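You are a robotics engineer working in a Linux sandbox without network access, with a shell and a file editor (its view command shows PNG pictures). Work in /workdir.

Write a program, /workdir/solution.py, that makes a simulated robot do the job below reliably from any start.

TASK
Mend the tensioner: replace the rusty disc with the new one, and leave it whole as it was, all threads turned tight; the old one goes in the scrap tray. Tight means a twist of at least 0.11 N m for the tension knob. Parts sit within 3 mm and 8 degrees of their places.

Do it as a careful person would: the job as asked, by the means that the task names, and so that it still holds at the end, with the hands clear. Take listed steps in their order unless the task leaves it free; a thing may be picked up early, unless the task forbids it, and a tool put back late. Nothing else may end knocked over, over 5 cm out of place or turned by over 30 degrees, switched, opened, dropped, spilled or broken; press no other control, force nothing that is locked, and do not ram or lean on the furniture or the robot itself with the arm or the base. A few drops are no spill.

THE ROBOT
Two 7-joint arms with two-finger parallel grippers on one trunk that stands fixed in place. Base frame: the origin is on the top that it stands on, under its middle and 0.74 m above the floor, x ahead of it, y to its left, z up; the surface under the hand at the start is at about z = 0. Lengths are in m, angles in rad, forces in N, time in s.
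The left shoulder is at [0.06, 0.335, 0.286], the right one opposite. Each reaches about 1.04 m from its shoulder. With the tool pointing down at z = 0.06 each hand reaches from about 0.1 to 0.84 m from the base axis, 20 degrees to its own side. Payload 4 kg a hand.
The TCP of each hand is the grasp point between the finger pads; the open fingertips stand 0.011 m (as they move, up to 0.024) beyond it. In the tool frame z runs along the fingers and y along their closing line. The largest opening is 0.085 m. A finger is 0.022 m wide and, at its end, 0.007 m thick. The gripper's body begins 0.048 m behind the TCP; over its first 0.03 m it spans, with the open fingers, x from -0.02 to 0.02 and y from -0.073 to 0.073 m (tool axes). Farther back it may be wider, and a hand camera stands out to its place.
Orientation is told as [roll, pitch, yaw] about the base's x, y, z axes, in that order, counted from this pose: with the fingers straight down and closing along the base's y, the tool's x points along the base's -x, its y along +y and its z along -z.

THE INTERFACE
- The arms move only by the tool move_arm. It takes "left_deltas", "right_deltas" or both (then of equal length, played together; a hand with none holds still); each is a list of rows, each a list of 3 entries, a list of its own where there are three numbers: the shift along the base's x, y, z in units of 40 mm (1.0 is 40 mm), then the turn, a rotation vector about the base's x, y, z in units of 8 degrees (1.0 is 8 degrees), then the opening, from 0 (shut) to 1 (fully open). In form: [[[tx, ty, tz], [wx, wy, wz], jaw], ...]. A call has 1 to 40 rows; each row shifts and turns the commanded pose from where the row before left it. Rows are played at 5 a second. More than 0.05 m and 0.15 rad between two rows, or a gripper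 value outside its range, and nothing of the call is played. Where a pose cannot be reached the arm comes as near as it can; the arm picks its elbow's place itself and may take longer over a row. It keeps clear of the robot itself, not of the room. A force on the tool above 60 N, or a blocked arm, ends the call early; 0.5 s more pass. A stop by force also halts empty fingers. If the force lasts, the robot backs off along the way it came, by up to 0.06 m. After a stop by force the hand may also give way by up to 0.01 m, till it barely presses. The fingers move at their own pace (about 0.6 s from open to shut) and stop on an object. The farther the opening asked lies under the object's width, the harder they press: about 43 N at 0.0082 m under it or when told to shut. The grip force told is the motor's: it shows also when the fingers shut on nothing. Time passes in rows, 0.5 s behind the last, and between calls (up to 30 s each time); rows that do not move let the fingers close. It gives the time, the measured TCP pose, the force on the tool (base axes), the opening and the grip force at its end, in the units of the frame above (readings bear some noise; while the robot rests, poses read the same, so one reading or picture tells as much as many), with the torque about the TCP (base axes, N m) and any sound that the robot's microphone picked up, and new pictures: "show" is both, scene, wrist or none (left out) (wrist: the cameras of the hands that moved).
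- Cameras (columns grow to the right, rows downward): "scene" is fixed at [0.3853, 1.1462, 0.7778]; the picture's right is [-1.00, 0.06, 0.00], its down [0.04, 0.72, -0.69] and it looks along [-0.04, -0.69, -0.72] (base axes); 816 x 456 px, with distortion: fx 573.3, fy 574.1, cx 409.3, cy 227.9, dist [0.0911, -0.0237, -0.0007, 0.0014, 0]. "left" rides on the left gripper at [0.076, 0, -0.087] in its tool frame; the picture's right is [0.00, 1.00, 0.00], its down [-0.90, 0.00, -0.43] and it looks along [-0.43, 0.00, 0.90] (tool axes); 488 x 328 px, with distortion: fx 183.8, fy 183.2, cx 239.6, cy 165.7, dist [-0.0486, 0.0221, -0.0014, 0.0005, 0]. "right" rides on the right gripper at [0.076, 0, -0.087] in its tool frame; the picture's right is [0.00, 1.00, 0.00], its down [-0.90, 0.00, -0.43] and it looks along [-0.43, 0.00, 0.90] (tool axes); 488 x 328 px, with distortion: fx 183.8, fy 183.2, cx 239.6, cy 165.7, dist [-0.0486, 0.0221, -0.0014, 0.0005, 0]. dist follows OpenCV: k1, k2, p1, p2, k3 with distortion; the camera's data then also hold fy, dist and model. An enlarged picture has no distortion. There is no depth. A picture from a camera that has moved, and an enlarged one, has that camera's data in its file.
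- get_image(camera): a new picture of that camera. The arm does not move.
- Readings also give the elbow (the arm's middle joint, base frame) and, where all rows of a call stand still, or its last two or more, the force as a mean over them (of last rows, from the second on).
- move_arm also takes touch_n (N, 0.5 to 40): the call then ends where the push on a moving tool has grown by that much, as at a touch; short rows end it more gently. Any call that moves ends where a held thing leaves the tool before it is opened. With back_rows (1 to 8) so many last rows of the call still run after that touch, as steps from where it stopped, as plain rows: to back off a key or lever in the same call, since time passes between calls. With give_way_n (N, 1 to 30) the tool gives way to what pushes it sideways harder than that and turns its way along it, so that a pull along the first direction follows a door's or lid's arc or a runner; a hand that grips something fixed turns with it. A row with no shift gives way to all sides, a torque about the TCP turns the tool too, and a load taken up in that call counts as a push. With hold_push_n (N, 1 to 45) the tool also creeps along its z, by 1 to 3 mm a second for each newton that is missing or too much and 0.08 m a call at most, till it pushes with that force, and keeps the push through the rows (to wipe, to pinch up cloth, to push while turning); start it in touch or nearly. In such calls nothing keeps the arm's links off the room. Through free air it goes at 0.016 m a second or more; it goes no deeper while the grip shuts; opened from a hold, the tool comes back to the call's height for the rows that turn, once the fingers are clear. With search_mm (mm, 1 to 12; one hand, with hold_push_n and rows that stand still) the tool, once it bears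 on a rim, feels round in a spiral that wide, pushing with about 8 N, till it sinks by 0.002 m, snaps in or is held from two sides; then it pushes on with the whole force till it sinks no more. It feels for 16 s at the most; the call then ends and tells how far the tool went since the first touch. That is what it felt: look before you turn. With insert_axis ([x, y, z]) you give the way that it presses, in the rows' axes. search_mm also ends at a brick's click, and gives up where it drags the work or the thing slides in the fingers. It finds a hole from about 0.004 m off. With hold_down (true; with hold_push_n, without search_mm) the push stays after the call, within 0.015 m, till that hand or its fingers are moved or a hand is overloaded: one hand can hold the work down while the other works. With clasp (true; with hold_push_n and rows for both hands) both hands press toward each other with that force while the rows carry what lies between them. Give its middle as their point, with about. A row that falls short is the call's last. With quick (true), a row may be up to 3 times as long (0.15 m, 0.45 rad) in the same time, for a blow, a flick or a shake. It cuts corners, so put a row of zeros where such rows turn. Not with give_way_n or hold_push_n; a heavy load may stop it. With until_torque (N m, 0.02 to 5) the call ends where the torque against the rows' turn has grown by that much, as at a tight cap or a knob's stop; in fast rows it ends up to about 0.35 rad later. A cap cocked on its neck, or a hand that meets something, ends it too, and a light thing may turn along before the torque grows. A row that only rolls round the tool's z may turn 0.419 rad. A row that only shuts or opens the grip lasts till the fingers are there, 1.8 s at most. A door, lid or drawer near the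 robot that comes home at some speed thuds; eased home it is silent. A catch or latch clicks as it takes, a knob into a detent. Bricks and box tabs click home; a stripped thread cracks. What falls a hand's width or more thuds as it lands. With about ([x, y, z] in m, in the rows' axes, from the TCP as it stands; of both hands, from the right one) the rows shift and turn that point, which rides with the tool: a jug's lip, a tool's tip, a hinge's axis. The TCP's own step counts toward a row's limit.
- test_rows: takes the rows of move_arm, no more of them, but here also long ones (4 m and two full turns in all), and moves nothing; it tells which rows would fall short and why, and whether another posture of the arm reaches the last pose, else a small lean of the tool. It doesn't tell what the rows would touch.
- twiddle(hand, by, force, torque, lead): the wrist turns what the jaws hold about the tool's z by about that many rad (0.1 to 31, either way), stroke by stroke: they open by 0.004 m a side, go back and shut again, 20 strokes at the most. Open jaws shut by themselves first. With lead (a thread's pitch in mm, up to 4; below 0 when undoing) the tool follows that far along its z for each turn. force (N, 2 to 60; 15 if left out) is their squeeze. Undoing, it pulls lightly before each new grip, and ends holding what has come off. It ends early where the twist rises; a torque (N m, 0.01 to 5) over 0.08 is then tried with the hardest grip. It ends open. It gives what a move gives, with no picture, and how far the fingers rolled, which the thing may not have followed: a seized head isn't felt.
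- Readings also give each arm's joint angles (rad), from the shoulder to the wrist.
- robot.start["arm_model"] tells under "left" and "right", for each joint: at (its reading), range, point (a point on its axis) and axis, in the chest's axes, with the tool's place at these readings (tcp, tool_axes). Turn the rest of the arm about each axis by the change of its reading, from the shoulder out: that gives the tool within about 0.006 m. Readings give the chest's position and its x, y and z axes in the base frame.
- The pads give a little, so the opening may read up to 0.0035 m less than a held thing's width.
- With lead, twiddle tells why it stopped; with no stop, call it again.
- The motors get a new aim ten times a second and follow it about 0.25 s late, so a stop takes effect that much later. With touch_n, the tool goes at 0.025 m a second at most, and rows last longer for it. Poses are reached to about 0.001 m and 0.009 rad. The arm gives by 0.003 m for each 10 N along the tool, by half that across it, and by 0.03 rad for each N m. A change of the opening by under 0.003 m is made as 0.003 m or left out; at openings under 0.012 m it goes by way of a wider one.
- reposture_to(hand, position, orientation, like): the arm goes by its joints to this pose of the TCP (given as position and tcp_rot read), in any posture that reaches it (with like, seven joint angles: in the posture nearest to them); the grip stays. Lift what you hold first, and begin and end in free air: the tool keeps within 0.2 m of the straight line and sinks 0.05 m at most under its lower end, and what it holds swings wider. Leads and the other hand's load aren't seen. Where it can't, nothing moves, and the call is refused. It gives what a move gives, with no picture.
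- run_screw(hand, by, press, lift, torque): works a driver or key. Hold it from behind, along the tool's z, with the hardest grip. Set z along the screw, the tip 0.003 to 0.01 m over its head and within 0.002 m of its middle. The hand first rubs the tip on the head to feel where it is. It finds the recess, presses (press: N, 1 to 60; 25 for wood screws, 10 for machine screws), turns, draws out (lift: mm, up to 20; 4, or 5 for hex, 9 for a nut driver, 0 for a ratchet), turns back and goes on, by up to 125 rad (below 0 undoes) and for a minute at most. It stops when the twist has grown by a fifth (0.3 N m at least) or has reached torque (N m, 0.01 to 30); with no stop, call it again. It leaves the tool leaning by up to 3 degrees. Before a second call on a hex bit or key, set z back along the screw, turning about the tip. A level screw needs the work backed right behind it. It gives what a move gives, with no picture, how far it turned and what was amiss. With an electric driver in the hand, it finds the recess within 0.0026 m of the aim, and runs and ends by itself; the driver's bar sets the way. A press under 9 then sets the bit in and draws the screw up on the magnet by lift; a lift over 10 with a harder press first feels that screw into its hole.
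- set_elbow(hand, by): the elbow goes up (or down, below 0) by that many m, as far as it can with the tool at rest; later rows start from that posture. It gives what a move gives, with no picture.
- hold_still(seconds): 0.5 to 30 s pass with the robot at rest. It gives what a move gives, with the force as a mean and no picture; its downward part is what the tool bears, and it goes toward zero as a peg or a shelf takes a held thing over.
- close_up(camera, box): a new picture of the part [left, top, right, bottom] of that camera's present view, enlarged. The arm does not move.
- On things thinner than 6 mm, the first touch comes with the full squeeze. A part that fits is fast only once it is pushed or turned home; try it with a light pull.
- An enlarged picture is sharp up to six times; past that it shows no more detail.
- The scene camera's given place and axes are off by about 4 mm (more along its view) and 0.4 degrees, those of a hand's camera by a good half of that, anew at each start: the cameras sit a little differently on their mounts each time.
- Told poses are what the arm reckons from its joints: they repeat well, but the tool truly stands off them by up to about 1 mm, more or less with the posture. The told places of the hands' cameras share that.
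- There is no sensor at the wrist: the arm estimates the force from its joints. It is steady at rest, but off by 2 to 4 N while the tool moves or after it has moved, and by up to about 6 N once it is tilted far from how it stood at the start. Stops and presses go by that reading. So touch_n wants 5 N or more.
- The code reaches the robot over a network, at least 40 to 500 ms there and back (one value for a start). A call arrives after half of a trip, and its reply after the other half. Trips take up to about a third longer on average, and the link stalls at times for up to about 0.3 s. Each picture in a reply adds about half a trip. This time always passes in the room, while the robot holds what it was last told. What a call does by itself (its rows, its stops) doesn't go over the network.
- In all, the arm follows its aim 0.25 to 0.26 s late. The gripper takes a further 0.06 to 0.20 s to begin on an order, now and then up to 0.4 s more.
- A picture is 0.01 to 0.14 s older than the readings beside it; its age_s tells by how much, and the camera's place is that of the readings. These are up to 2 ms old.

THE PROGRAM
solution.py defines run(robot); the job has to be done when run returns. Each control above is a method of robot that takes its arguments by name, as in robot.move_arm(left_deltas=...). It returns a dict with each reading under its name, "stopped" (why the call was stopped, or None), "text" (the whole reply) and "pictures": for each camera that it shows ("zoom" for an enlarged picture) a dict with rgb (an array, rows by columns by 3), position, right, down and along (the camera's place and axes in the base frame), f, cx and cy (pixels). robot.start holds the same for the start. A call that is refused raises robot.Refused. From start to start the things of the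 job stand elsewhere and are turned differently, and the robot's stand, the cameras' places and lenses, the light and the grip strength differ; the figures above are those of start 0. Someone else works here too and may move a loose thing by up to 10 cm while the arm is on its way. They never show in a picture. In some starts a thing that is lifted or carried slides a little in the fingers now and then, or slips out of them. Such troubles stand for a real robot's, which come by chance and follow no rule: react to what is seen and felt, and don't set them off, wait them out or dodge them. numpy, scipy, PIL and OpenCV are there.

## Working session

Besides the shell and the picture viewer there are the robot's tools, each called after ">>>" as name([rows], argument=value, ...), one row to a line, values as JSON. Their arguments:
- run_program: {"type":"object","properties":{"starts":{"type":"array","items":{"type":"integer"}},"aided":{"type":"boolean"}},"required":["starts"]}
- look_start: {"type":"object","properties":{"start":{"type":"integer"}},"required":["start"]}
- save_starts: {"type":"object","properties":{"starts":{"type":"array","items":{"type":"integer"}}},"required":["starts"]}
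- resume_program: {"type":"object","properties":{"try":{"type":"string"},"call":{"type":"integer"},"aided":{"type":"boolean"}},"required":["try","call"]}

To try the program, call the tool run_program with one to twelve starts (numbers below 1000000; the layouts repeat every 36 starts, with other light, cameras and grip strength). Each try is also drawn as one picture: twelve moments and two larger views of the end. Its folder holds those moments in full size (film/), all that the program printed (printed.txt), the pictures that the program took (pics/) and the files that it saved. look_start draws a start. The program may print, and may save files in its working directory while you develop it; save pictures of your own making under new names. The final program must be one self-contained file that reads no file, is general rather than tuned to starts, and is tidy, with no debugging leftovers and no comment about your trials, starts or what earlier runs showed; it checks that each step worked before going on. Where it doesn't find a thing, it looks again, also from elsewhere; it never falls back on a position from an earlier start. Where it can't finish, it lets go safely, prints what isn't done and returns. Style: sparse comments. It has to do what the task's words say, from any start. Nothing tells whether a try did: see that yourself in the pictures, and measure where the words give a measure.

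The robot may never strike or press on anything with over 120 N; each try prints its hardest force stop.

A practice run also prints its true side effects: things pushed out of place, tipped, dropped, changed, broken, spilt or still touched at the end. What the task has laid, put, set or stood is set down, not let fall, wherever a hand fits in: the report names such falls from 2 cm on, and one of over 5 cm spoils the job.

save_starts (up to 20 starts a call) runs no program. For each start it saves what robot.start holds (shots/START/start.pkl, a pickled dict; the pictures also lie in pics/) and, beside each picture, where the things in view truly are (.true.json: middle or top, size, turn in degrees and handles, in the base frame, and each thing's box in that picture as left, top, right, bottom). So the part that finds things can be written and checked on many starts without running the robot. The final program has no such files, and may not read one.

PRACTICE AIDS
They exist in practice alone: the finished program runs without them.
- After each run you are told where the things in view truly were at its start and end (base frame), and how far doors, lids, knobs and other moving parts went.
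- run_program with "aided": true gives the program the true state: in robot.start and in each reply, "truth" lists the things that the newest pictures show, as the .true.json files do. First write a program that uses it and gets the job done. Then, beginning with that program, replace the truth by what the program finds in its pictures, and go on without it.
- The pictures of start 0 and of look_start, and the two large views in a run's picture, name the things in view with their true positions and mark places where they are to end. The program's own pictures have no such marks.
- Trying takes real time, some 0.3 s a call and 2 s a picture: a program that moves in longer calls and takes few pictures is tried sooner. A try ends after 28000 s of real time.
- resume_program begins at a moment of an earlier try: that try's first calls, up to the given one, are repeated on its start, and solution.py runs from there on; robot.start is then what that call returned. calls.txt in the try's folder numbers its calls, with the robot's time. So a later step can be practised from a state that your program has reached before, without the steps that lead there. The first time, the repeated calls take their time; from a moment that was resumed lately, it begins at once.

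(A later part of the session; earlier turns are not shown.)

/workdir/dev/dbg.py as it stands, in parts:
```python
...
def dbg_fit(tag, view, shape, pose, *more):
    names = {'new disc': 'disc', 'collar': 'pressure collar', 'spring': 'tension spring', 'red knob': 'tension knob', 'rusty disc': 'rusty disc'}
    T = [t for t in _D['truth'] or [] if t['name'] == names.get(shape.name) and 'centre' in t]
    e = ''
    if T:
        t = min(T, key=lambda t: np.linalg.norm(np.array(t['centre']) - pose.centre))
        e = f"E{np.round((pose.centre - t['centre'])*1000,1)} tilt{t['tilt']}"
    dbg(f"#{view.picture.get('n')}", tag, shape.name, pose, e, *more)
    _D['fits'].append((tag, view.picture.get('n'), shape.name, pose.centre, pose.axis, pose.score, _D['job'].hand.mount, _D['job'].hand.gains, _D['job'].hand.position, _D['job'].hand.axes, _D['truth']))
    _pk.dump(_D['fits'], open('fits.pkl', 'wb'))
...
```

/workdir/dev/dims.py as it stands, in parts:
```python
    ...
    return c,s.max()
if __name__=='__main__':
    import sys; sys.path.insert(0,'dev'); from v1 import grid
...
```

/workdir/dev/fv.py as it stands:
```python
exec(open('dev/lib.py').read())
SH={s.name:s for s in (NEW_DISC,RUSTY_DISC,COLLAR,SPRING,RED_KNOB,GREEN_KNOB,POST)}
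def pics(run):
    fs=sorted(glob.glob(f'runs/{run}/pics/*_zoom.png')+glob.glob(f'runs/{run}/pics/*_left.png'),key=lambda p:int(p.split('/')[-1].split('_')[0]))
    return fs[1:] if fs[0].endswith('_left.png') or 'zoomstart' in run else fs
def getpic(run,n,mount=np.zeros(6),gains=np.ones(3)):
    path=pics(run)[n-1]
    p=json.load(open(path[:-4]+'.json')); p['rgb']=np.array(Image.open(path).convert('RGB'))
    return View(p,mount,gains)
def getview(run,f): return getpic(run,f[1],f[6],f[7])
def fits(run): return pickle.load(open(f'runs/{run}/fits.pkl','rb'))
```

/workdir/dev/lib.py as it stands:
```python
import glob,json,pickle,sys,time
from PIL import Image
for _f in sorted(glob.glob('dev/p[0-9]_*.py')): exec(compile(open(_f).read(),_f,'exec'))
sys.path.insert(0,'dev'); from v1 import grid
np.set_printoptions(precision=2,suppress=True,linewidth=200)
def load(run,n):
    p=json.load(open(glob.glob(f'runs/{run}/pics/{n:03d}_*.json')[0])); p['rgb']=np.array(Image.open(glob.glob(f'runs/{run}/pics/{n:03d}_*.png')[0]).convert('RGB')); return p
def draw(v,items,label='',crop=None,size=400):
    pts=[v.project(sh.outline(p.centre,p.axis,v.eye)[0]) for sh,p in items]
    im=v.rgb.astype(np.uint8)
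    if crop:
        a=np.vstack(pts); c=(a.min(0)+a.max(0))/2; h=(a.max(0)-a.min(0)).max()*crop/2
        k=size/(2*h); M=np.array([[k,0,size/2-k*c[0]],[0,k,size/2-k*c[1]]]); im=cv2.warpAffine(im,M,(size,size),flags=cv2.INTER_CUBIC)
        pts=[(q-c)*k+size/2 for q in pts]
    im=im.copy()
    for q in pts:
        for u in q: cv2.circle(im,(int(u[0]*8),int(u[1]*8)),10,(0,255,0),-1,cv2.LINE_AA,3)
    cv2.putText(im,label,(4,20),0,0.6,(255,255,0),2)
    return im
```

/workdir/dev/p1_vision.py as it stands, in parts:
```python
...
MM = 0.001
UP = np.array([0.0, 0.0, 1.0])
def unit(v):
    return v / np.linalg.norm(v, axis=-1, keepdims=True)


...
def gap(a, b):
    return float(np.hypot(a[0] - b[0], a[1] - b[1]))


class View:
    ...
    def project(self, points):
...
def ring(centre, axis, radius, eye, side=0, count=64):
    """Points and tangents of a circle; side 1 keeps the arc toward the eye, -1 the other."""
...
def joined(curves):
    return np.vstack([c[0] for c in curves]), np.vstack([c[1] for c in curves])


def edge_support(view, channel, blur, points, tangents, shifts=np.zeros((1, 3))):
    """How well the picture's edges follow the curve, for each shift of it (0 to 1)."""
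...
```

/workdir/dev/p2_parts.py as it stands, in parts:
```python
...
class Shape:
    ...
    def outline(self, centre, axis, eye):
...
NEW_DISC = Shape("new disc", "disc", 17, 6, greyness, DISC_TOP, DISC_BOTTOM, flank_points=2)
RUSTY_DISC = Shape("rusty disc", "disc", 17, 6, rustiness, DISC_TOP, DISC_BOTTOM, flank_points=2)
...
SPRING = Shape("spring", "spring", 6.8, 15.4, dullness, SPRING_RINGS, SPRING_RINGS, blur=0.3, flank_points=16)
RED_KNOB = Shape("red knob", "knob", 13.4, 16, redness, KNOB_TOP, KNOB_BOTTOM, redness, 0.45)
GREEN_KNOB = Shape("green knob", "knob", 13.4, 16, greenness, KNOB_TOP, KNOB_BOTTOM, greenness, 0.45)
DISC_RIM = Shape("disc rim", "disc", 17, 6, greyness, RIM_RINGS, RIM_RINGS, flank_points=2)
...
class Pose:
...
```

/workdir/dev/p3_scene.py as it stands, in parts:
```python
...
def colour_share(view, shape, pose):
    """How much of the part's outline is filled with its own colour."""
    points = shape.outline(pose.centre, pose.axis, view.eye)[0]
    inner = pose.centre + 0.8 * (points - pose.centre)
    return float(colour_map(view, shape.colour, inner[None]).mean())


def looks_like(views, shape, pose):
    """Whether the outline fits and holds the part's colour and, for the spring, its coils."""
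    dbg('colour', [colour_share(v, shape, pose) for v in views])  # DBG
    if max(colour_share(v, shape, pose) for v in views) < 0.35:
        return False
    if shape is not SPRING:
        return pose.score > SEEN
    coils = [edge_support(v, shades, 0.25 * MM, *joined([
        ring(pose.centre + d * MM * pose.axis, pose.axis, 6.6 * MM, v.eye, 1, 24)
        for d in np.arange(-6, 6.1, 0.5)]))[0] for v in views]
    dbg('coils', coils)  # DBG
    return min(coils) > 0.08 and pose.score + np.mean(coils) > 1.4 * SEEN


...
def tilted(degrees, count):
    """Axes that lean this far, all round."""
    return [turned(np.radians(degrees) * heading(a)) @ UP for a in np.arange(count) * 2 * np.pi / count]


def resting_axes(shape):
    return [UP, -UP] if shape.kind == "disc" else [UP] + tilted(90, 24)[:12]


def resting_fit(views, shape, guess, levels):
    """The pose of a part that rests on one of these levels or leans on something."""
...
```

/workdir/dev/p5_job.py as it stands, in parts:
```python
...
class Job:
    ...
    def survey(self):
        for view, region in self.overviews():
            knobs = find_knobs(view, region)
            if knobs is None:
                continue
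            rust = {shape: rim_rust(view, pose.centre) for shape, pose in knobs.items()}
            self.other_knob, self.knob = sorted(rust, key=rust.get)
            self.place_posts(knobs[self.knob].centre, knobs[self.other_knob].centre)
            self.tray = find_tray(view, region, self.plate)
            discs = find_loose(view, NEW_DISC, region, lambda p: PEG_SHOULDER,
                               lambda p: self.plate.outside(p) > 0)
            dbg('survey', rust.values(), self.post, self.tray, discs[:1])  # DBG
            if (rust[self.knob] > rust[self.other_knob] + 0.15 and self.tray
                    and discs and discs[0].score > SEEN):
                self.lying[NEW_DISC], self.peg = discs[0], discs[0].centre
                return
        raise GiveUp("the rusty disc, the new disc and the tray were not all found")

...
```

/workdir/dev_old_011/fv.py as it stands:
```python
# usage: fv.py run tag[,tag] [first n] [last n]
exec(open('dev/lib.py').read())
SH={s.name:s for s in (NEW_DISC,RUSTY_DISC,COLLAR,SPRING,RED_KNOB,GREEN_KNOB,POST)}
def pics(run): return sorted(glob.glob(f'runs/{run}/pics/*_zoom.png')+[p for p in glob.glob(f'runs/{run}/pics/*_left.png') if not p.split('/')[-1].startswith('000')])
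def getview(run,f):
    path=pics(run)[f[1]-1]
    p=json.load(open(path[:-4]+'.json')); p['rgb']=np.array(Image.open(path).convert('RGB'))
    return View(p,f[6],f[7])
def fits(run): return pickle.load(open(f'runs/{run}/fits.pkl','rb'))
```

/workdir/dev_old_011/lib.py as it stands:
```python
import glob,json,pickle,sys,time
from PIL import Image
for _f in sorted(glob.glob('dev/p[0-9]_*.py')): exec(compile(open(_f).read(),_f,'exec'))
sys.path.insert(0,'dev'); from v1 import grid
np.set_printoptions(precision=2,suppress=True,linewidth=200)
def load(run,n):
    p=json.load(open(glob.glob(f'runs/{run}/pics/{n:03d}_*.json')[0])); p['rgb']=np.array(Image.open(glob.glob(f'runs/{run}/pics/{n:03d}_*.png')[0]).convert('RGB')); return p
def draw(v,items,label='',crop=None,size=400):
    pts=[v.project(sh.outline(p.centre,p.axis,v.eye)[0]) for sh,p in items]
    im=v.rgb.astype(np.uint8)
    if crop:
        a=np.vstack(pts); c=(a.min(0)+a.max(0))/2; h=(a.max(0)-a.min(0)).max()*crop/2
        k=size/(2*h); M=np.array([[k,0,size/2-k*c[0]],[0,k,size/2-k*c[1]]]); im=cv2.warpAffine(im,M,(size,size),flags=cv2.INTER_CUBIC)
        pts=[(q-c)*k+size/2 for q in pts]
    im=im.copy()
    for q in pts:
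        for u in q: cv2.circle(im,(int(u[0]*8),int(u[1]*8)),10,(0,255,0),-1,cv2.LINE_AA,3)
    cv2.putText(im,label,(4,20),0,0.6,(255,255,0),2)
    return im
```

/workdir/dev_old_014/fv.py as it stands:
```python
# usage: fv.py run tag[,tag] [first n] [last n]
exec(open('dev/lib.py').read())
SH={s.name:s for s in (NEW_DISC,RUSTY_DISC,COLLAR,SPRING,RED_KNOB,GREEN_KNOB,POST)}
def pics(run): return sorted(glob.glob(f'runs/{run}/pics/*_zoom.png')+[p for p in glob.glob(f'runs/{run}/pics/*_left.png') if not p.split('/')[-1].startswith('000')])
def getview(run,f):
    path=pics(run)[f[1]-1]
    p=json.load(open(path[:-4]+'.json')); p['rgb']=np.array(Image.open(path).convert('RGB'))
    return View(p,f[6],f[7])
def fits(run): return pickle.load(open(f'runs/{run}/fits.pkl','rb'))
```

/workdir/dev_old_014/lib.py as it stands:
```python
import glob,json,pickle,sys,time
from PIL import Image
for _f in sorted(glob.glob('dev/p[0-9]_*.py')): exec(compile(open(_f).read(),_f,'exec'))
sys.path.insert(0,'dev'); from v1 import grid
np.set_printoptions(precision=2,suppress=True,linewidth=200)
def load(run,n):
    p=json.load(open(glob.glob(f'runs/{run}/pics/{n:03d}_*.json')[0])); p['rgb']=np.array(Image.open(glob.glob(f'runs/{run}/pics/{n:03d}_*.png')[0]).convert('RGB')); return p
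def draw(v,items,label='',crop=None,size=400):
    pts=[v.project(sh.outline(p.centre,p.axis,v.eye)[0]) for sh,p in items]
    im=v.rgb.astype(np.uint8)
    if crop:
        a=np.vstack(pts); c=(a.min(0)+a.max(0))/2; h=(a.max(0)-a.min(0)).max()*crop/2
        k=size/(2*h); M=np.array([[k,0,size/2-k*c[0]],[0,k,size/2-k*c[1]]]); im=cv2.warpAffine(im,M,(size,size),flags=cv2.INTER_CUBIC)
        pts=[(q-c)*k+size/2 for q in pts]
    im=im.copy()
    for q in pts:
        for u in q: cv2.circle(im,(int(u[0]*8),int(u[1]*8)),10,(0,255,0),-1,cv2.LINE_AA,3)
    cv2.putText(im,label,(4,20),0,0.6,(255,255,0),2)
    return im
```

```bash
cd /workdir && awk '$1>297 && $1<402' runs/026_start10/dbg.txt | cut -c1-240 | grep -v colour | tail -75
```

```text
 297.8 c62    mv [399.1 547.6  77.3] err [ 0.2 -0.2 -0.6] yaw -0.69 lean 0 w 25.1 F (-0.3 -1.4 0.3) j7 -1.17   
 297.8 c62 TROUBLE taking off the spring it slipped out of the fingers
 299.2 c63    mv [398.4 547.  128.6] err [-0.6 -0.7  0.6] yaw -0.69 lean 0 w 25.1 F (-0.9 -1 -1.5) j7 -1.26   
 300.8 c64    mv [328.7 519.3 127.8] err [ 0.6 -0.4 -0.2] yaw -0.69 lean 0 w 55.2 F (-0.9 -0.3 -1.4) j7 -1.21   
 301.9 c66 LANDED spring (0.378 0.515 0.016) tilt 90 from post 63
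 301.9 c66 #15 post post [[316.8 529.3  75. ] ax[0. 0. 1.] s0.51]  [[316.7 529.1  44. ] ax[0. 0. 1.] s0.52]
 301.9 c66 #15 seated spring [[319.1 531.5  62.7] ax[0. 0. 1.] s0.19] E[-58.9  16.5  46.7] tilt90 0.337
 303.6 c67    mv [440.8 513.2 127.1] err [ 0.6 -0.4 -0.9] yaw -0.69 lean 0 w 55.2 F (-1.2 -1.2 -0.1) j7 -1.4   
 305.9 c70    mv [375.6 567.3 127.9] err [ 0.   0.  -0.1] yaw -0.69 lean 0 w 55.2 F (-1.9 -1.2 -1) j7 -1.17   
 306.9 c72 resting [[384.8 560.2  15.8] ax[0.78 0.63 0.  ] s0.03] leaning [[382.7 529.5   4.2] ax[ 0.11  0.92 -0.36] s0.13]
 306.9 c72 #16 inspect spring [[384.8 560.2  15.8] ax[0.78 0.63 0.  ] s0.03] E[ 6.8 45.2 -0.2] tilt90 False
 306.9 c72 #17 inspect spring [[384.8 560.2  15.8] ax[0.78 0.63 0.  ] s0.03] E[ 6.8 45.2 -0.2] tilt90
 311.0 c73    mv [422.2 528.5 148.3] err [ 0.5 -0.4  0.3] yaw -0.69 lean 0 w 55.2 F (-0.9 -1.6 -0.2) j7 -1.36   
 312.1 c75 guesses 18 spring ([[377.9 514.9  15.8] ax[ 0. -1.  0.] s0.29] [[343.9 569.2  32.7] ax[0. 0. 1.] s0.21] [[344.6 512.4  31.8] ax[ 1. -0.  0.] s0.21] [[325.9 548.8  31.8] ax[ 0.5  -0.87  0.  ] s0.15])
 314.0 c76    mv [414.7 483.8 128.1] err [-0.7  0.   0.1] yaw -0.69 lean 0 w 55.2 F (-1 -0.1 -0.5) j7 -1.41   
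 316.3 c79    mv [354.3 534.4 128.6] err [-0.5  0.3  0.6] yaw -0.69 lean 0 w 55.2 F (-1.1 -1.1 -0.4) j7 -1.21   
 317.3 c81 resting [[378.1 518.   15.8] ax[-0.05 -1.    0.  ] s0.22] leaning [[378.8 517.3  14.3] ax[-0.02 -1.    0.09] s0.25]
 317.3 c81 #19 inspect spring [[378.1 518.   15.8] ax[-0.05 -1.    0.  ] s0.22] E[ 0.1  3.  -0.2] tilt90 False
 317.3 c81 #20 inspect spring [[378.1 518.   15.8] ax[-0.05 -1.    0.  ] s0.22] E[ 0.1  3.  -0.2] tilt90
 321.1 c82    mv [386.8 533.8 128.3] err [ 0.6 -0.2  0.3] yaw -0.69 lean 0 w 55.2 F (-1 -0.5 -0.3) j7 -1.27   
 323.4 c85    mv [320.8 588.1 127.7] err [ 0.  -0.2 -0.3] yaw -0.69 lean 0 w 55.2 F (-0.7 -0.7 0) j7 -1.04   
 324.4 c87 resting [[333.1 563.4  15.8] ax[1.   0.06 0.  ] s0.26] leaning [[332.8 563.6  18.2] ax[1.   0.06 0.05] s0.32]
 324.4 c87 coils (-0.0167 0.0491)
 324.4 c87 #21 inspect spring [[333.1 563.4  15.8] ax[1.   0.06 0.  ] s0.26] E[-44.9  48.4  -0.2] tilt90 False
 324.4 c87 #22 inspect spring [[333.1 563.4  15.8] ax[1.   0.06 0.  ] s0.26] E[-44.9  48.4  -0.2] tilt90
 324.4 c87 coils (-0.0167 0.0491)
 329.7 c88    mv [387.1 477.  128.1] err [ 0.2 -0.3  0.1] yaw -0.69 lean 0 w 55.2 F (-1.1 -0.2 -1.6) j7 -1.39   
 332.2 c91    mv [444.5 547.  127.8] err [ 0.1  0.5 -0.2] yaw -0.69 lean 0 w 55.2 F (-0.9 -0.7 -0.1) j7 -1.34   
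 333.3 c93 resting [[335.8 515.1  31.8] ax[ 0.82 -0.58  0.  ] s0.22] leaning [[335.7 515.2  35.8] ax[ 0.82 -0.58  0.  ] s0.23]
 333.3 c93 coils (0.0234 0.0266)
 333.3 c93 #23 inspect spring [[335.8 515.1  31.8] ax[ 0.82 -0.58  0.  ] s0.22] E[-42.2   0.1  15.8] tilt90 False
 333.3 c93 #24 inspect spring [[335.8 515.1  31.8] ax[ 0.82 -0.58  0.  ] s0.22] E[-42.2   0.1  15.8] tilt90
 333.3 c93 coils (0.0234 0.0266)
 337.3 c94    mv [368.4 513.4 128.2] err [ 0.2 -0.2  0.2] yaw -0.69 lean 0 w 55.2 F (-1.8 0.5 -1.5) j7 -1.28   
 339.7 c97    mv [302.8 568.4 128.3] err [0.  0.5 0.3] yaw -0.69 lean 0 w 55.2 F (-1 0.3 0.5) j7 -1.04   
 340.8 c99 resting [[325.3 550.5  31.8] ax[ 0.06 -1.    0.  ] s0.23] leaning [[325.4 550.5  31.8] ax[ 0.07 -1.    0.04] s0.27]
 340.8 c99 coils (0.0717 0.0297)
 340.8 c99 #25 inspect spring [[325.3 550.5  31.8] ax[ 0.06 -1.    0.  ] s0.23]  False
 340.8 c99 #26 inspect spring [[325.3 550.5  31.8] ax[ 0.06 -1.    0.  ] s0.23] 
 340.8 c99 coils (0.0717 0.0297)
 345.5 c100    mv [298.  530.2 300.2] err [-0.  -0.1  0.2] yaw -0.69 lean 0 w 55.2 F (-0.1 -1.4 0.2) j7 -1.71   
 346.6 c102 guesses 27 spring ([[375.4 512.1  15.8] ax[ 0.5  -0.87  0.  ] s0.20] [[502.  509.7   7.7] ax[0. 0. 1.] s0.18] [[110.8 407.7  20.7] ax[0. 0. 1.] s0.22] [[162.3 469.7  20.7] ax[0. 0. 1.] s0.21])
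 354.4 c103    mv [413.6 480.4 127.8] err [ 0.6 -0.5 -0.2] yaw -0.69 lean 0 w 55.2 F (0 -1.2 0.5) j7 -1.41   
 356.7 c106    mv [351.9 530.6 128.1] err [-0.4 -0.6  0.1] yaw -0.69 lean 0 w 55.2 F (-1.2 -0.2 0.3) j7 -1.21   
 357.8 c108 resting [[377.7 518.   15.8] ax[-0.03 -1.    0.  ] s0.22] leaning [[378.5 516.5  14.1] ax[-0.27  0.3   0.92] s0.26]
 357.8 c108 #28 inspect spring [[377.7 518.   15.8] ax[-0.03 -1.    0.  ] s0.22] E[-0.3  3.  -0.2] tilt90 False
 357.8 c108 #29 inspect spring [[377.7 518.   15.8] ax[-0.03 -1.    0.  ] s0.22] E[-0.3  3.  -0.2] tilt90
 361.8 c109    mv [462.9 541.5 127.5] err [-0.6 -0.2 -0.5] yaw -0.69 lean 0 w 55.2 F (-0.9 -1.5 0.2) j7 -1.38   
 363.7 c112    mv [463.7 542.  128.7] err [0.2 0.3 0.7] yaw -0.69 lean 0 w 55.2 F (1 -0.5 -0.1) j7 -1.38   
 364.7 c114 resting [[491.5 520.9   6.8] ax[ 0.39 -0.92  0.  ] s0.03] leaning [[494.7 511.2  39.8] ax[ 0.52 -0.65  0.55] s0.06]
 364.7 c114 #30 inspect spring [[491.5 520.9   6.8] ax[ 0.39 -0.92  0.  ] s0.03]  False
 364.7 c114 #31 inspect spring [[491.5 520.9   6.8] ax[ 0.39 -0.92  0.  ] s0.03] 
 370.7 c115    mv [152.3 372.  128.2] err [-0.8 -0.6  0.2] yaw -0.69 lean 23 w 55.2 F (-1.5 -1.4 0.9) j7 -1.52   
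 372.6 c118    mv [150.8 373.9 128.4] err [ 63.1 -53.    0.4] yaw -0.69 lean 22 w 55.2 F (-0.5 0 1.5) j7 -1.51   (left hand out of reach, approached as far as the arm can: row 1 (row 1: the arm would meet the robot's body; short by 0.026 m 
 373.3 c119    mv [150.9 373.9 128.4] err [ 63.2 -53.    0.4] yaw -0.69 lean 22 w 55.2 F (-0.5 0.2 1.5) j7 -1.51   (left hand out of reach, approached as far as the arm can: row 1 (row 1: the arm would meet the robot's body; short by 0.027 
 374.1 c120    mv [150.9 373.9 128.4] err [ 63.2 -53.    0.4] yaw -0.69 lean 22 w 55.2 F (-0.4 0.2 1.6) j7 -1.51   (left hand out of reach, approached as far as the arm can: row 1 (row 1: the arm would meet the robot's body; short by 0.028 
 374.1 c120 TROUBLE taking off the spring a place could not be reached
 376.2 c121    mv [329.  520.2 128.2] err [0.6 0.5 0.2] yaw -0.69 lean 0 w 55.2 F (-1.3 -0.2 0.1) j7 -1.21   
 377.3 c123 #33 post post [[316.7 529.4  75. ] ax[0. 0. 1.] s0.52]  [[316.6 529.3  44. ] ax[0. 0. 1.] s0.52]
 377.3 c123 #33 seated spring [[319.  531.7  62.7] ax[0. 0. 1.] s0.18] E[-59.   16.7  46.7] tilt90 0.271
 379.2 c124    mv [298.1 530.3 299.7] err [ 0.1 -0.  -0.3] yaw -0.69 lean 0 w 55.2 F (-1.3 -1.5 -0.4) j7 -1.71   
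 380.3 c126 guesses 34 spring ([[376.2 515.5  15.8] ax[0.26 0.97 0.  ] s0.23] [[111.7 408.9  20.7] ax[0. 0. 1.] s0.21] [[162.3 469.8  20.7] ax[0. 0. 1.] s0.21] [[501.  508.6   7.7] ax[0. 0. 1.] s0.16])
 387.7 c127    mv [414.6 483.4 128.1] err [-0.4  0.1  0.1] yaw -0.69 lean 0 w 55.2 F (-1.4 -0.5 -0.2) j7 -1.41   
 389.9 c130    mv [353.1 534.  128.2] err [-0.  -0.6  0.2] yaw -0.69 lean 0 w 55.2 F (0.3 -0.1 0) j7 -1.2   
 391.0 c132 resting [[378.2 518.   15.8] ax[-0.1  -0.99  0.  ] s0.22] leaning [[378.1 517.3  21.2] ax[-0.36  0.26  0.9 ] s0.26]
 391.0 c132 #35 inspect spring [[378.2 518.   15.8] ax[-0.1  -0.99  0.  ] s0.22] E[ 0.2  3.  -0.2] tilt90 False
 391.0 c132 #36 inspect spring [[378.2 518.   15.8] ax[-0.1  -0.99  0.  ] s0.22] E[ 0.2  3.  -0.2] tilt90
 396.1 c133    mv [153.7 372.9 128.4] err [-0.3 -0.9  0.4] yaw -0.69 lean 22 w 55.2 F (-1.3 -0.3 1.1) j7 -1.51   
 398.0 c136    mv [151.  375.2 128.6] err [ 62.4 -52.9   0.6] yaw -0.69 lean 22 w 55.2 F (-0.9 -0.2 0.2) j7 -1.49   (left hand out of reach, approached as far as the arm can: row 1 (row 1: the arm would meet the robot's body; short by 0.025
 398.7 c137    mv [151.2 375.2 128.6] err [ 62.6 -52.9   0.6] yaw -0.69 lean 22 w 55.2 F (-0.9 -0.3 0.4) j7 -1.49   (left hand out of reach, approached as far as the arm can: row 1 (row 1: joint 4 at its end (1 is at the shoulder); short by
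 399.5 c138    mv [151.2 375.2 128.6] err [ 62.6 -52.9   0.6] yaw -0.69 lean 22 w 55.2 F (-0.8 -0.3 0.3) j7 -1.49   (left hand out of reach, approached as far as the arm can: row 1 (row 1: joint 4 at its end (1 is at the shoulder); short by
 399.5 c138 TROUBLE taking off the spring a place could not be reached
 401.6 c139    mv [329.  520.3 127.2] err [ 0.7  0.4 -0.8] yaw -0.69 lean 0 w 55.2 F (-1.1 -1 -0.7) j7 -1.2   
```

```bash
cd /workdir && cat > /tmp/a.py <<'E'
exec(open('dev/fv.py').read())
ims=[]
for run,ns in (('026_start2',(76,77,97,98)),('026_start10',(19,20,28,29))):
    F=fits(run)
    for n in ns:
        f=[f for f in F if f[1]==n][0]
        v=getview(run,f)
        ims.append(cv2.resize(draw(v,[(SH[f[2]],Pose(f[3],f[4]))],f'{run} {n}'),(400,269)))
Image.fromarray(np.vstack([np.hstack(ims[:4]),np.hstack(ims[4:])])).save('/tmp/o.png')
E
python3 /tmp/a.py; grep -A1 "c81 resting" runs/026_start10/dbg.txt
```

```text
 317.3 c81 resting [[378.1 518.   15.8] ax[-0.05 -1.    0.  ] s0.22] leaning [[378.8 517.3  14.3] ax[-0.02 -1.    0.09] s0.25]
 317.3 c81 colour (0.171 0.19)
```

View /tmp/o.png

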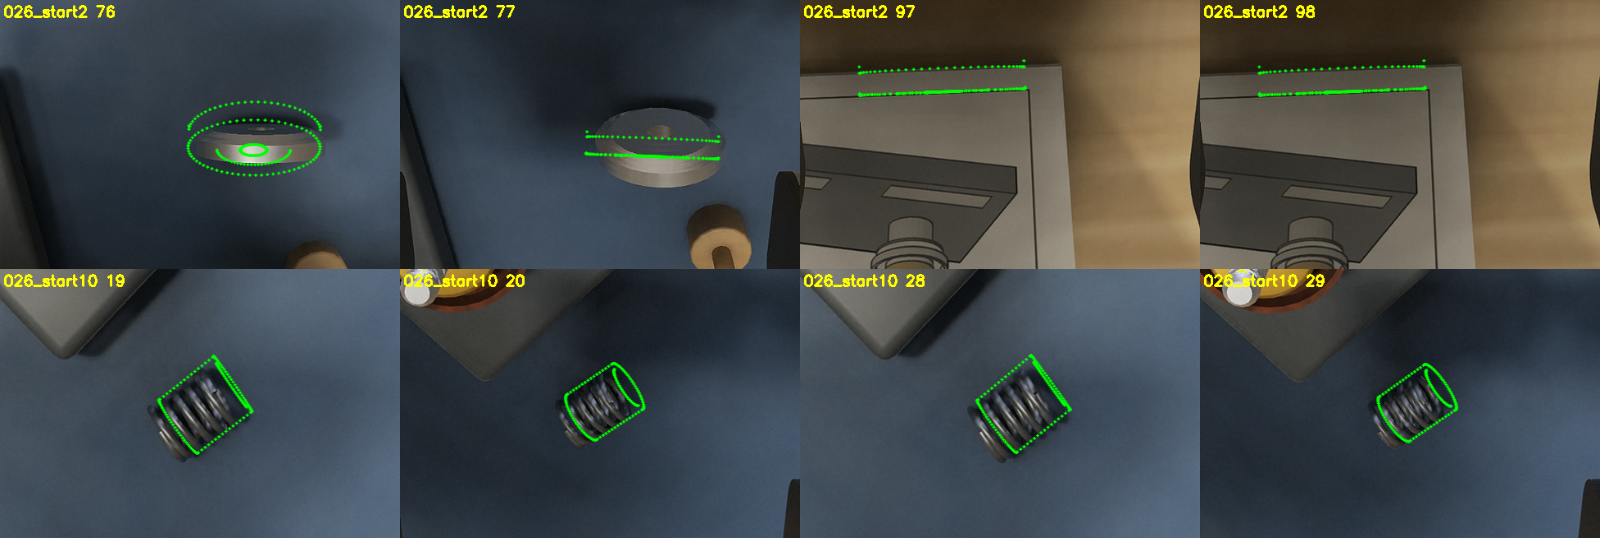

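```bash
cd /workdir && nproc && python3 - <<'E'
import re
p='dev/p3_scene.py'; s=open(p).read()
s=s.replace('''def resting_axes(shape):
    return [UP, -UP] if shape.kind == "disc" else [UP] + tilted(90, 24)[:12]
''','''def resting_axes(shape):
    return [UP, -UP] + tilted(90, 24) if shape.kind == "disc" else [UP] + tilted(90, 24)[:12]
''')
s=s.replace('''def looks_like(views, shape, pose):''','''def support_both_ways(view, shape, blur, points, tangents, shifts=np.zeros((1, 3))):
    """The support in the outline's weaker direction, so that no long rim passes for a part."""
    t = unit(view.project(points + 1e-4 * tangents) - view.project(points) + 1e-12)
    main = np.abs(t @ np.linalg.eigh(t.T @ t)[1][:, 1])
    along = main > max(0.7, main.min())
    return np.minimum(*(edge_support(view, shape.channel, blur, points[k], tangents[k], shifts)
                        for k in (along, ~along)))


def looks_like(views, shape, pose):''')
open(p,'w').write(s)
E
cat > /tmp/b.py <<'E'
exec(open('dev/fv.py').read())
import multiprocessing as mp, os
names={'new disc':'disc','collar':'pressure collar','spring':'tension spring','red knob':'tension knob','green knob':'tension knob','rusty disc':'rusty disc'}
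jobs=[]
for run in sorted(os.listdir('runs')):
    if run[:3] not in ('025','026') or not os.path.exists(f'runs/{run}/fits.pkl'): continue
    F=[f for f in fits(run) if f[0]=='inspect']
    seen=[]
    for a,b in zip(F[::2],F[1::2]):
        key=(a[2],a[3])
        if sum(k[0]==key[0] and gap(k[1],key[1])<0.004 for k in seen)>=1: continue
        seen.append(key); jobs.append((run,a,b))
def work(j):
    run,a,b=j; sh=SH[a[2]]
    views=[getview(run,a),getview(run,b)]
    T=[t for t in (a[10] or [])+(b[10] or []) if t['name']==names[sh.name] and 'centre' in t and not 0.04<t['centre'][2]]
    t=min(T,key=lambda t:gap(t['centre'],a[3])) if T else None
    levels={0.009,0.025}
    if t and gap(t['centre'],a[3])<0.015:
        z=t['centre'][2]
        if sh is NEW_DISC and t['tilt']<5 and abs(z-0.024)<0.001: levels={0.021}
        if sh is RUSTY_DISC and abs(z-0.016)<0.001: levels={0.013}
    t0=time.process_time()
    pose=resting_fit(views,sh,a[3],levels)
    dt=time.process_time()-t0
    col=[colour_share(v,sh,pose) for v in views]
    both=[support_both_ways(v,sh,max(0.3,sh.blur)*MM,*sh.outline(pose.centre,pose.axis,v.eye))[0] for v in views]
    coils=[edge_support(v, shades, 0.25 * MM, *joined([ring(pose.centre + d * MM * pose.axis, pose.axis, 6.6 * MM, v.eye, 1, 24) for d in np.arange(-6, 6.1, 0.5)]))[0] for v in views] if sh is SPRING else [0,0]
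    err=np.linalg.norm(pose.centre-t['centre'])*1000 if t else 999
    return dict(run=run,n=a[1],shape=sh.name,err=err,tilt=np.degrees(pose.tilt),ttilt=t['tilt'] if t else -1,score=pose.score,col=col,both=both,coils=coils,dt=dt,pose=(pose.centre,pose.axis))
def dbg(*a): pass
if __name__=='__main__':
    print(len(jobs))
    with mp.Pool() as P: R=P.map(work,jobs,1)
    pickle.dump(R,open('/tmp/R.pkl','wb'))
E
time OMP_NUM_THREADS=1 OPENBLAS_NUM_THREADS=1 python3 /tmp/b.py
```

```text
2
227
real	8m17.469s
user	14m56.878s
sys	1m25.356s
```

```bash
cd /workdir && cat > /tmp/c.py <<'E'
import pickle,numpy as np
np.set_printoptions(precision=2,suppress=True)
R=pickle.load(open('/tmp/R.pkl','rb'))
for sh in sorted({r['shape'] for r in R}):
    print('==',sh)
    rs=[r for r in R if r['shape']==sh]
    good=[r for r in rs if r['err']<8]; bad=[r for r in rs if r['err']>=8]
    key=lambda r:r['score']+np.mean(r['coils'])
    for tag,l in (('T',sorted(good,key=key)[:7]),('F',sorted(bad,key=key)[::-1][:9])):
        for r in l: print(tag,r['run'],r['n'],'err%.0f'%r['err'],'tilt %.0f/%d'%(r['tilt'],r['ttilt']),'s%.2f'%r['score'],'col',np.array(r['col']),'both',np.array(r['both']),'coils' ,np.array(r['coils']) if sh=='spring' else '', '%.1f'%r['dt'])
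    print(len(good),len(bad),'min both true',np.sort([min(r['both']) for r in good])[:5])
E
python3 /tmp/c.py
```

```text
== collar
T 026_start2 32 err0 tilt 0/0 s0.54 col [0.49 0.82] both [0.44 0.63] coils  1.5
T 025_start3 51 err1 tilt 0/0 s0.57 col [0.62 0.78] both [0.62 0.6 ] coils  1.6
T 025_start0 23 err1 tilt 0/0 s0.57 col [0.62 0.8 ] both [0.65 0.57] coils  1.4
T 025_start1 59 err0 tilt 0/0 s0.58 col [0.62 0.71] both [0.61 0.6 ] coils  1.7
T 025_start4 21 err0 tilt 0/0 s0.59 col [0.59 0.72] both [0.59 0.61] coils  1.6
T 026_start4 24 err1 tilt 0/0 s0.59 col [0.24 0.71] both [0.64 0.58] coils  1.5
T 025_start8 57 err0 tilt 0/0 s0.59 col [0.62 0.76] both [0.63 0.59] coils  1.5
F 026_start8 83 err41 tilt 90/0 s0.21 col [0. 0.] both [0.08 0.07] coils  5.3
F 025_start2 36 err33 tilt 90/0 s0.19 col [0. 0.] both [ 0.   -0.02] coils  6.0
F 026_start7 65 err68 tilt 90/0 s0.15 col [0. 0.] both [0.01 0.03] coils  5.4
F 025_start1 64 err80 tilt 90/180 s0.08 col [0. 0.] both [0.04 0.06] coils  4.9
F 026_start8 75 err63 tilt 90/0 s0.03 col [0. 0.] both [0.02 0.02] coils  5.7
23 5 min both true [0.44 0.54 0.57 0.58 0.59]
== new disc
T 026_start4 52 err0 tilt 90/90 s0.29 col [0.52 0.57] both [0.1  0.24] coils  6.9
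T 026_start7 48 err1 tilt 137/137 s0.30 col [1.   0.98] both [0.31 0.23] coils  7.1
T 026_start2 76 err0 tilt 90/90 s0.35 col [0.5  0.87] both [0.15 0.27] coils  7.2
T 025_start7 42 err1 tilt 48/47 s0.37 col [0.99 1.  ] both [0.37 0.42] coils  6.6
T 025_start7 45 err1 tilt 48/47 s0.38 col [0.99 1.  ] both [0.4  0.42] coils  6.7
T 026_start4 47 err1 tilt 180/180 s0.48 col [0.74 0.7 ] both [0.6  0.41] coils  2.6
T 026_start7 53 err1 tilt 0/0 s0.48 col [0.83 0.74] both [0.52 0.49] coils  2.5
F 026_start2 131 err345 tilt 129/90 s0.67 col [1. 1.] both [-0.31 -0.29] coils  7.2
F 026_start2 149 err496 tilt 134/90 s0.67 col [1. 1.] both [-0.26 -0.28] coils  7.8
F 026_start2 121 err283 tilt 130/90 s0.66 col [1. 1.] both [-0.33 -0.32] coils  7.4
F 026_start2 142 err433 tilt 137/90 s0.65 col [1. 1.] both [-0.27 -0.25] coils  8.6
F 026_start2 146 err428 tilt 137/90 s0.64 col [1. 1.] both [-0.18 -0.16] coils  8.9
F 026_start4 86 err340 tilt 132/90 s0.60 col [1. 1.] both [-0.14 -0.11] coils  9.3
F 026_start4 90 err345 tilt 132/90 s0.58 col [1. 1.] both [-0.26 -0.24] coils  9.9
F 026_start4 103 err331 tilt 131/90 s0.58 col [1. 1.] both [-0.11 -0.11] coils  11.2
F 026_start2 124 err296 tilt 50/90 s0.57 col [0.93 0.93] both [-0.19 -0.23] coils  7.6
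25 68 min both true [0.1  0.15 0.23 0.37 0.38]
== red knob
T 026_start7 101 err1 tilt 90/90 s0.32 col [1. 1.] both [0.28 0.26] coils  2.6
T 026_start8 111 err1 tilt 0/0 s0.39 col [0.99 1.  ] both [0.01 0.37] coils  0.9
T 026_start2 15 err1 tilt 90/90 s0.40 col [1.   0.99] both [0.33 0.4 ] coils  0.8
T 025_start1 100 err1 tilt 0/0 s0.41 col [1.   0.99] both [0.4  0.39] coils  0.7
T 026_start6 12 err1 tilt 0/0 s0.43 col [1. 1.] both [0.37 0.43] coils  0.8
T 025_start2 12 err0 tilt 0/0 s0.43 col [0.97 1.  ] both [0.38 0.41] coils  0.8
T 025_start3 11 err0 tilt 0/0 s0.43 col [0.99 1.  ] both [0.36 0.42] coils  0.8
F 026_start2 12 err27 tilt 10/90 s0.18 col [0. 0.] both [0. 0.] coils  2.8
F 025_start0 104 err147 tilt 90/146 s0.01 col [0. 0.] both [0.01 0.  ] coils  2.6
23 2 min both true [0.01 0.26 0.3  0.33 0.36]
== rusty disc
T 026_start4 30 err1 tilt 0/180 s0.38 col [0.7  0.95] both [0.46 0.32] coils  7.2
T 025_start8 33 err1 tilt 180/180 s0.39 col [0.74 0.82] both [0.43 0.4 ] coils  2.4
T 026_start9 36 err1 tilt 0/180 s0.40 col [0.69 0.94] both [0.49 0.34] coils  2.5
T 026_start8 47 err0 tilt 180/180 s0.40 col [0.73 0.85] both [0.44 0.41] coils  2.8
T 025_start4 30 err1 tilt 180/180 s0.41 col [0.71 0.86] both [0.41 0.43] coils  2.7
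T 025_start0 32 err1 tilt 0/180 s0.41 col [0.69 0.89] both [0.5  0.34] coils  2.4
T 025_start1 35 err0 tilt 0/180 s0.43 col [0.67 0.88] both [0.49 0.38] coils  2.3
F 025_start1 32 err78 tilt 90/180 s0.33 col [0. 0.] both [-0.09 -0.01] coils  6.6
F 025_start6 51 err43 tilt 90/0 s0.27 col [0. 0.] both [0.   0.09] coils  6.5
F 026_start2 41 err67 tilt 90/149 s0.24 col [0. 0.] both [0.13 0.12] coils  7.2
F 025_start8 30 err57 tilt 90/180 s0.23 col [0.   0.06] both [0.03 0.01] coils  6.6
F 025_start2 45 err49 tilt 90/131 s0.22 col [0. 0.] both [0.02 0.04] coils  6.9
F 026_start8 44 err47 tilt 90/180 s0.21 col [0. 0.] both [-0. -0.] coils  6.7
F 025_start0 29 err57 tilt 90/180 s0.18 col [0. 0.] both [0.1  0.13] coils  6.7
14 7 min both true [0.32 0.34 0.34 0.38 0.4 ]
== spring
T 026_start10 19 err3 tilt 90/90 s0.22 col [0.17 0.19] both [0.15 0.21] coils [0.21 0.24] 4.4
T 026_start2 26 err2 tilt 90/90 s0.23 col [0.4 0.4] both [0.13 0.11] coils [0.22 0.22] 4.7
T 026_start7 83 err2 tilt 90/90 s0.27 col [0.84 0.96] both [0.04 0.05] coils [0.26 0.21] 4.4
T 025_start0 86 err1 tilt 90/90 s0.26 col [0.64 0.67] both [0.14 0.19] coils [0.24 0.27] 4.5
T 025_start1 82 err1 tilt 90/90 s0.27 col [0.68 0.91] both [0.13 0.22] coils [0.26 0.26] 3.8
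T 026_start4 18 err0 tilt 90/90 s0.28 col [0.56 0.68] both [0.26 0.13] coils [0.26 0.27] 4.4
T 025_start8 17 err1 tilt 90/90 s0.30 col [0.48 0.58] both [0.21 0.15] coils [0.25 0.32] 4.3
F 025_start0 70 err129 tilt 30/90 s0.41 col [0.27 0.05] both [0.27 0.12] coils [0.2 0.6] 4.8
F 025_start2 25 err999 tilt 155/-1 s0.33 col [0.62 0.69] both [0.   0.09] coils [0.12 0.59] 4.9
F 026_start7 80 err45 tilt 0/90 s0.20 col [0.55 0.23] both [0.13 0.11] coils [0.33 0.21] 4.5
F 025_start0 79 err132 tilt 133/90 s0.26 col [0.38 0.63] both [0.23 0.09] coils [0.13 0.15] 4.2
F 025_start0 77 err118 tilt 90/90 s0.36 col [1. 1.] both [0.41 0.11] coils [0.02 0.05] 4.1
F 025_start6 36 err16 tilt 90/90 s0.22 col [0.34 0.38] both [0.14 0.07] coils [0.23 0.13] 4.7
F 026_start10 42 err999 tilt 90/-1 s0.27 col [0.72 1.  ] both [0.16 0.17] coils [0.1  0.11] 4.6
F 025_start6 25 err40 tilt 90/90 s0.30 col [1.   0.88] both [0.46 0.01] coils [0.06 0.07] 4.6
F 026_start9 69 err23 tilt 90/0 s0.27 col [1.   0.74] both [0.25 0.1 ] coils [0.03 0.15] 4.7
26 34 min both true [0.04 0.11 0.13 0.13 0.14]
```

```bash
cd /workdir && cat > /tmp/a.py <<'E'
exec(open('dev/fv.py').read())
R=pickle.load(open('/tmp/R.pkl','rb'))
bad=[r for r in R if r['err']>=8 and r['shape']=='new disc' and np.mean(r['both'])>0.06]
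for r in sorted(bad,key=lambda r:-np.mean(r['both']))[:10]: print(r['run'],r['n'],'err%.0f'%r['err'],'tilt %.0f'%r['tilt'],'s%.2f'%r['score'],np.array(r['col']),np.array(r['both']))
ims=[]
for run,n in (('025_start0',70),('025_start2',25),('026_start7',80),('025_start0',79),('025_start6',36),('026_start4',52)):
    r=[r for r in R if r['run']==run and r['n']==n][0]
    F=fits(run)
    for k in (n,n+1):
        f=[f for f in F if f[1]==k][0]
        v=getview(run,f)
        ims.append(cv2.resize(draw(v,[(SH[f[2]],Pose(*r['pose']))],f'{run} {k}'),(400,269)))
Image.fromarray(np.vstack([np.hstack(ims[i:i+4]) for i in (0,4,8)])).save('/tmp/o.png')
E
python3 /tmp/a.py
```

```text
025_start8 47 err49 tilt 0 s0.21 [0.99 0.9 ] [0.37 0.02]
026_start8 61 err38 tilt 0 s0.21 [0.98 1.  ] [0.37 0.01]
026_start2 90 err191 tilt 90 s0.20 [1. 1.] [0.23 0.12]
025_start1 49 err38 tilt 0 s0.20 [1. 1.] [0.29 0.05]
026_start2 68 err55 tilt 0 s0.18 [1. 1.] [0.28 0.05]
025_start7 47 err86 tilt 90 s0.22 [1. 1.] [0.2  0.13]
026_start2 88 err112 tilt 90 s0.19 [1. 1.] [0.2  0.12]
025_start7 84 err83 tilt 90 s0.25 [1. 1.] [0.17 0.15]
025_start7 49 err84 tilt 90 s0.25 [1. 1.] [0.14 0.17]
026_start4 55 err77 tilt 121 s0.28 [0.99 1.  ] [0.12 0.16]
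```

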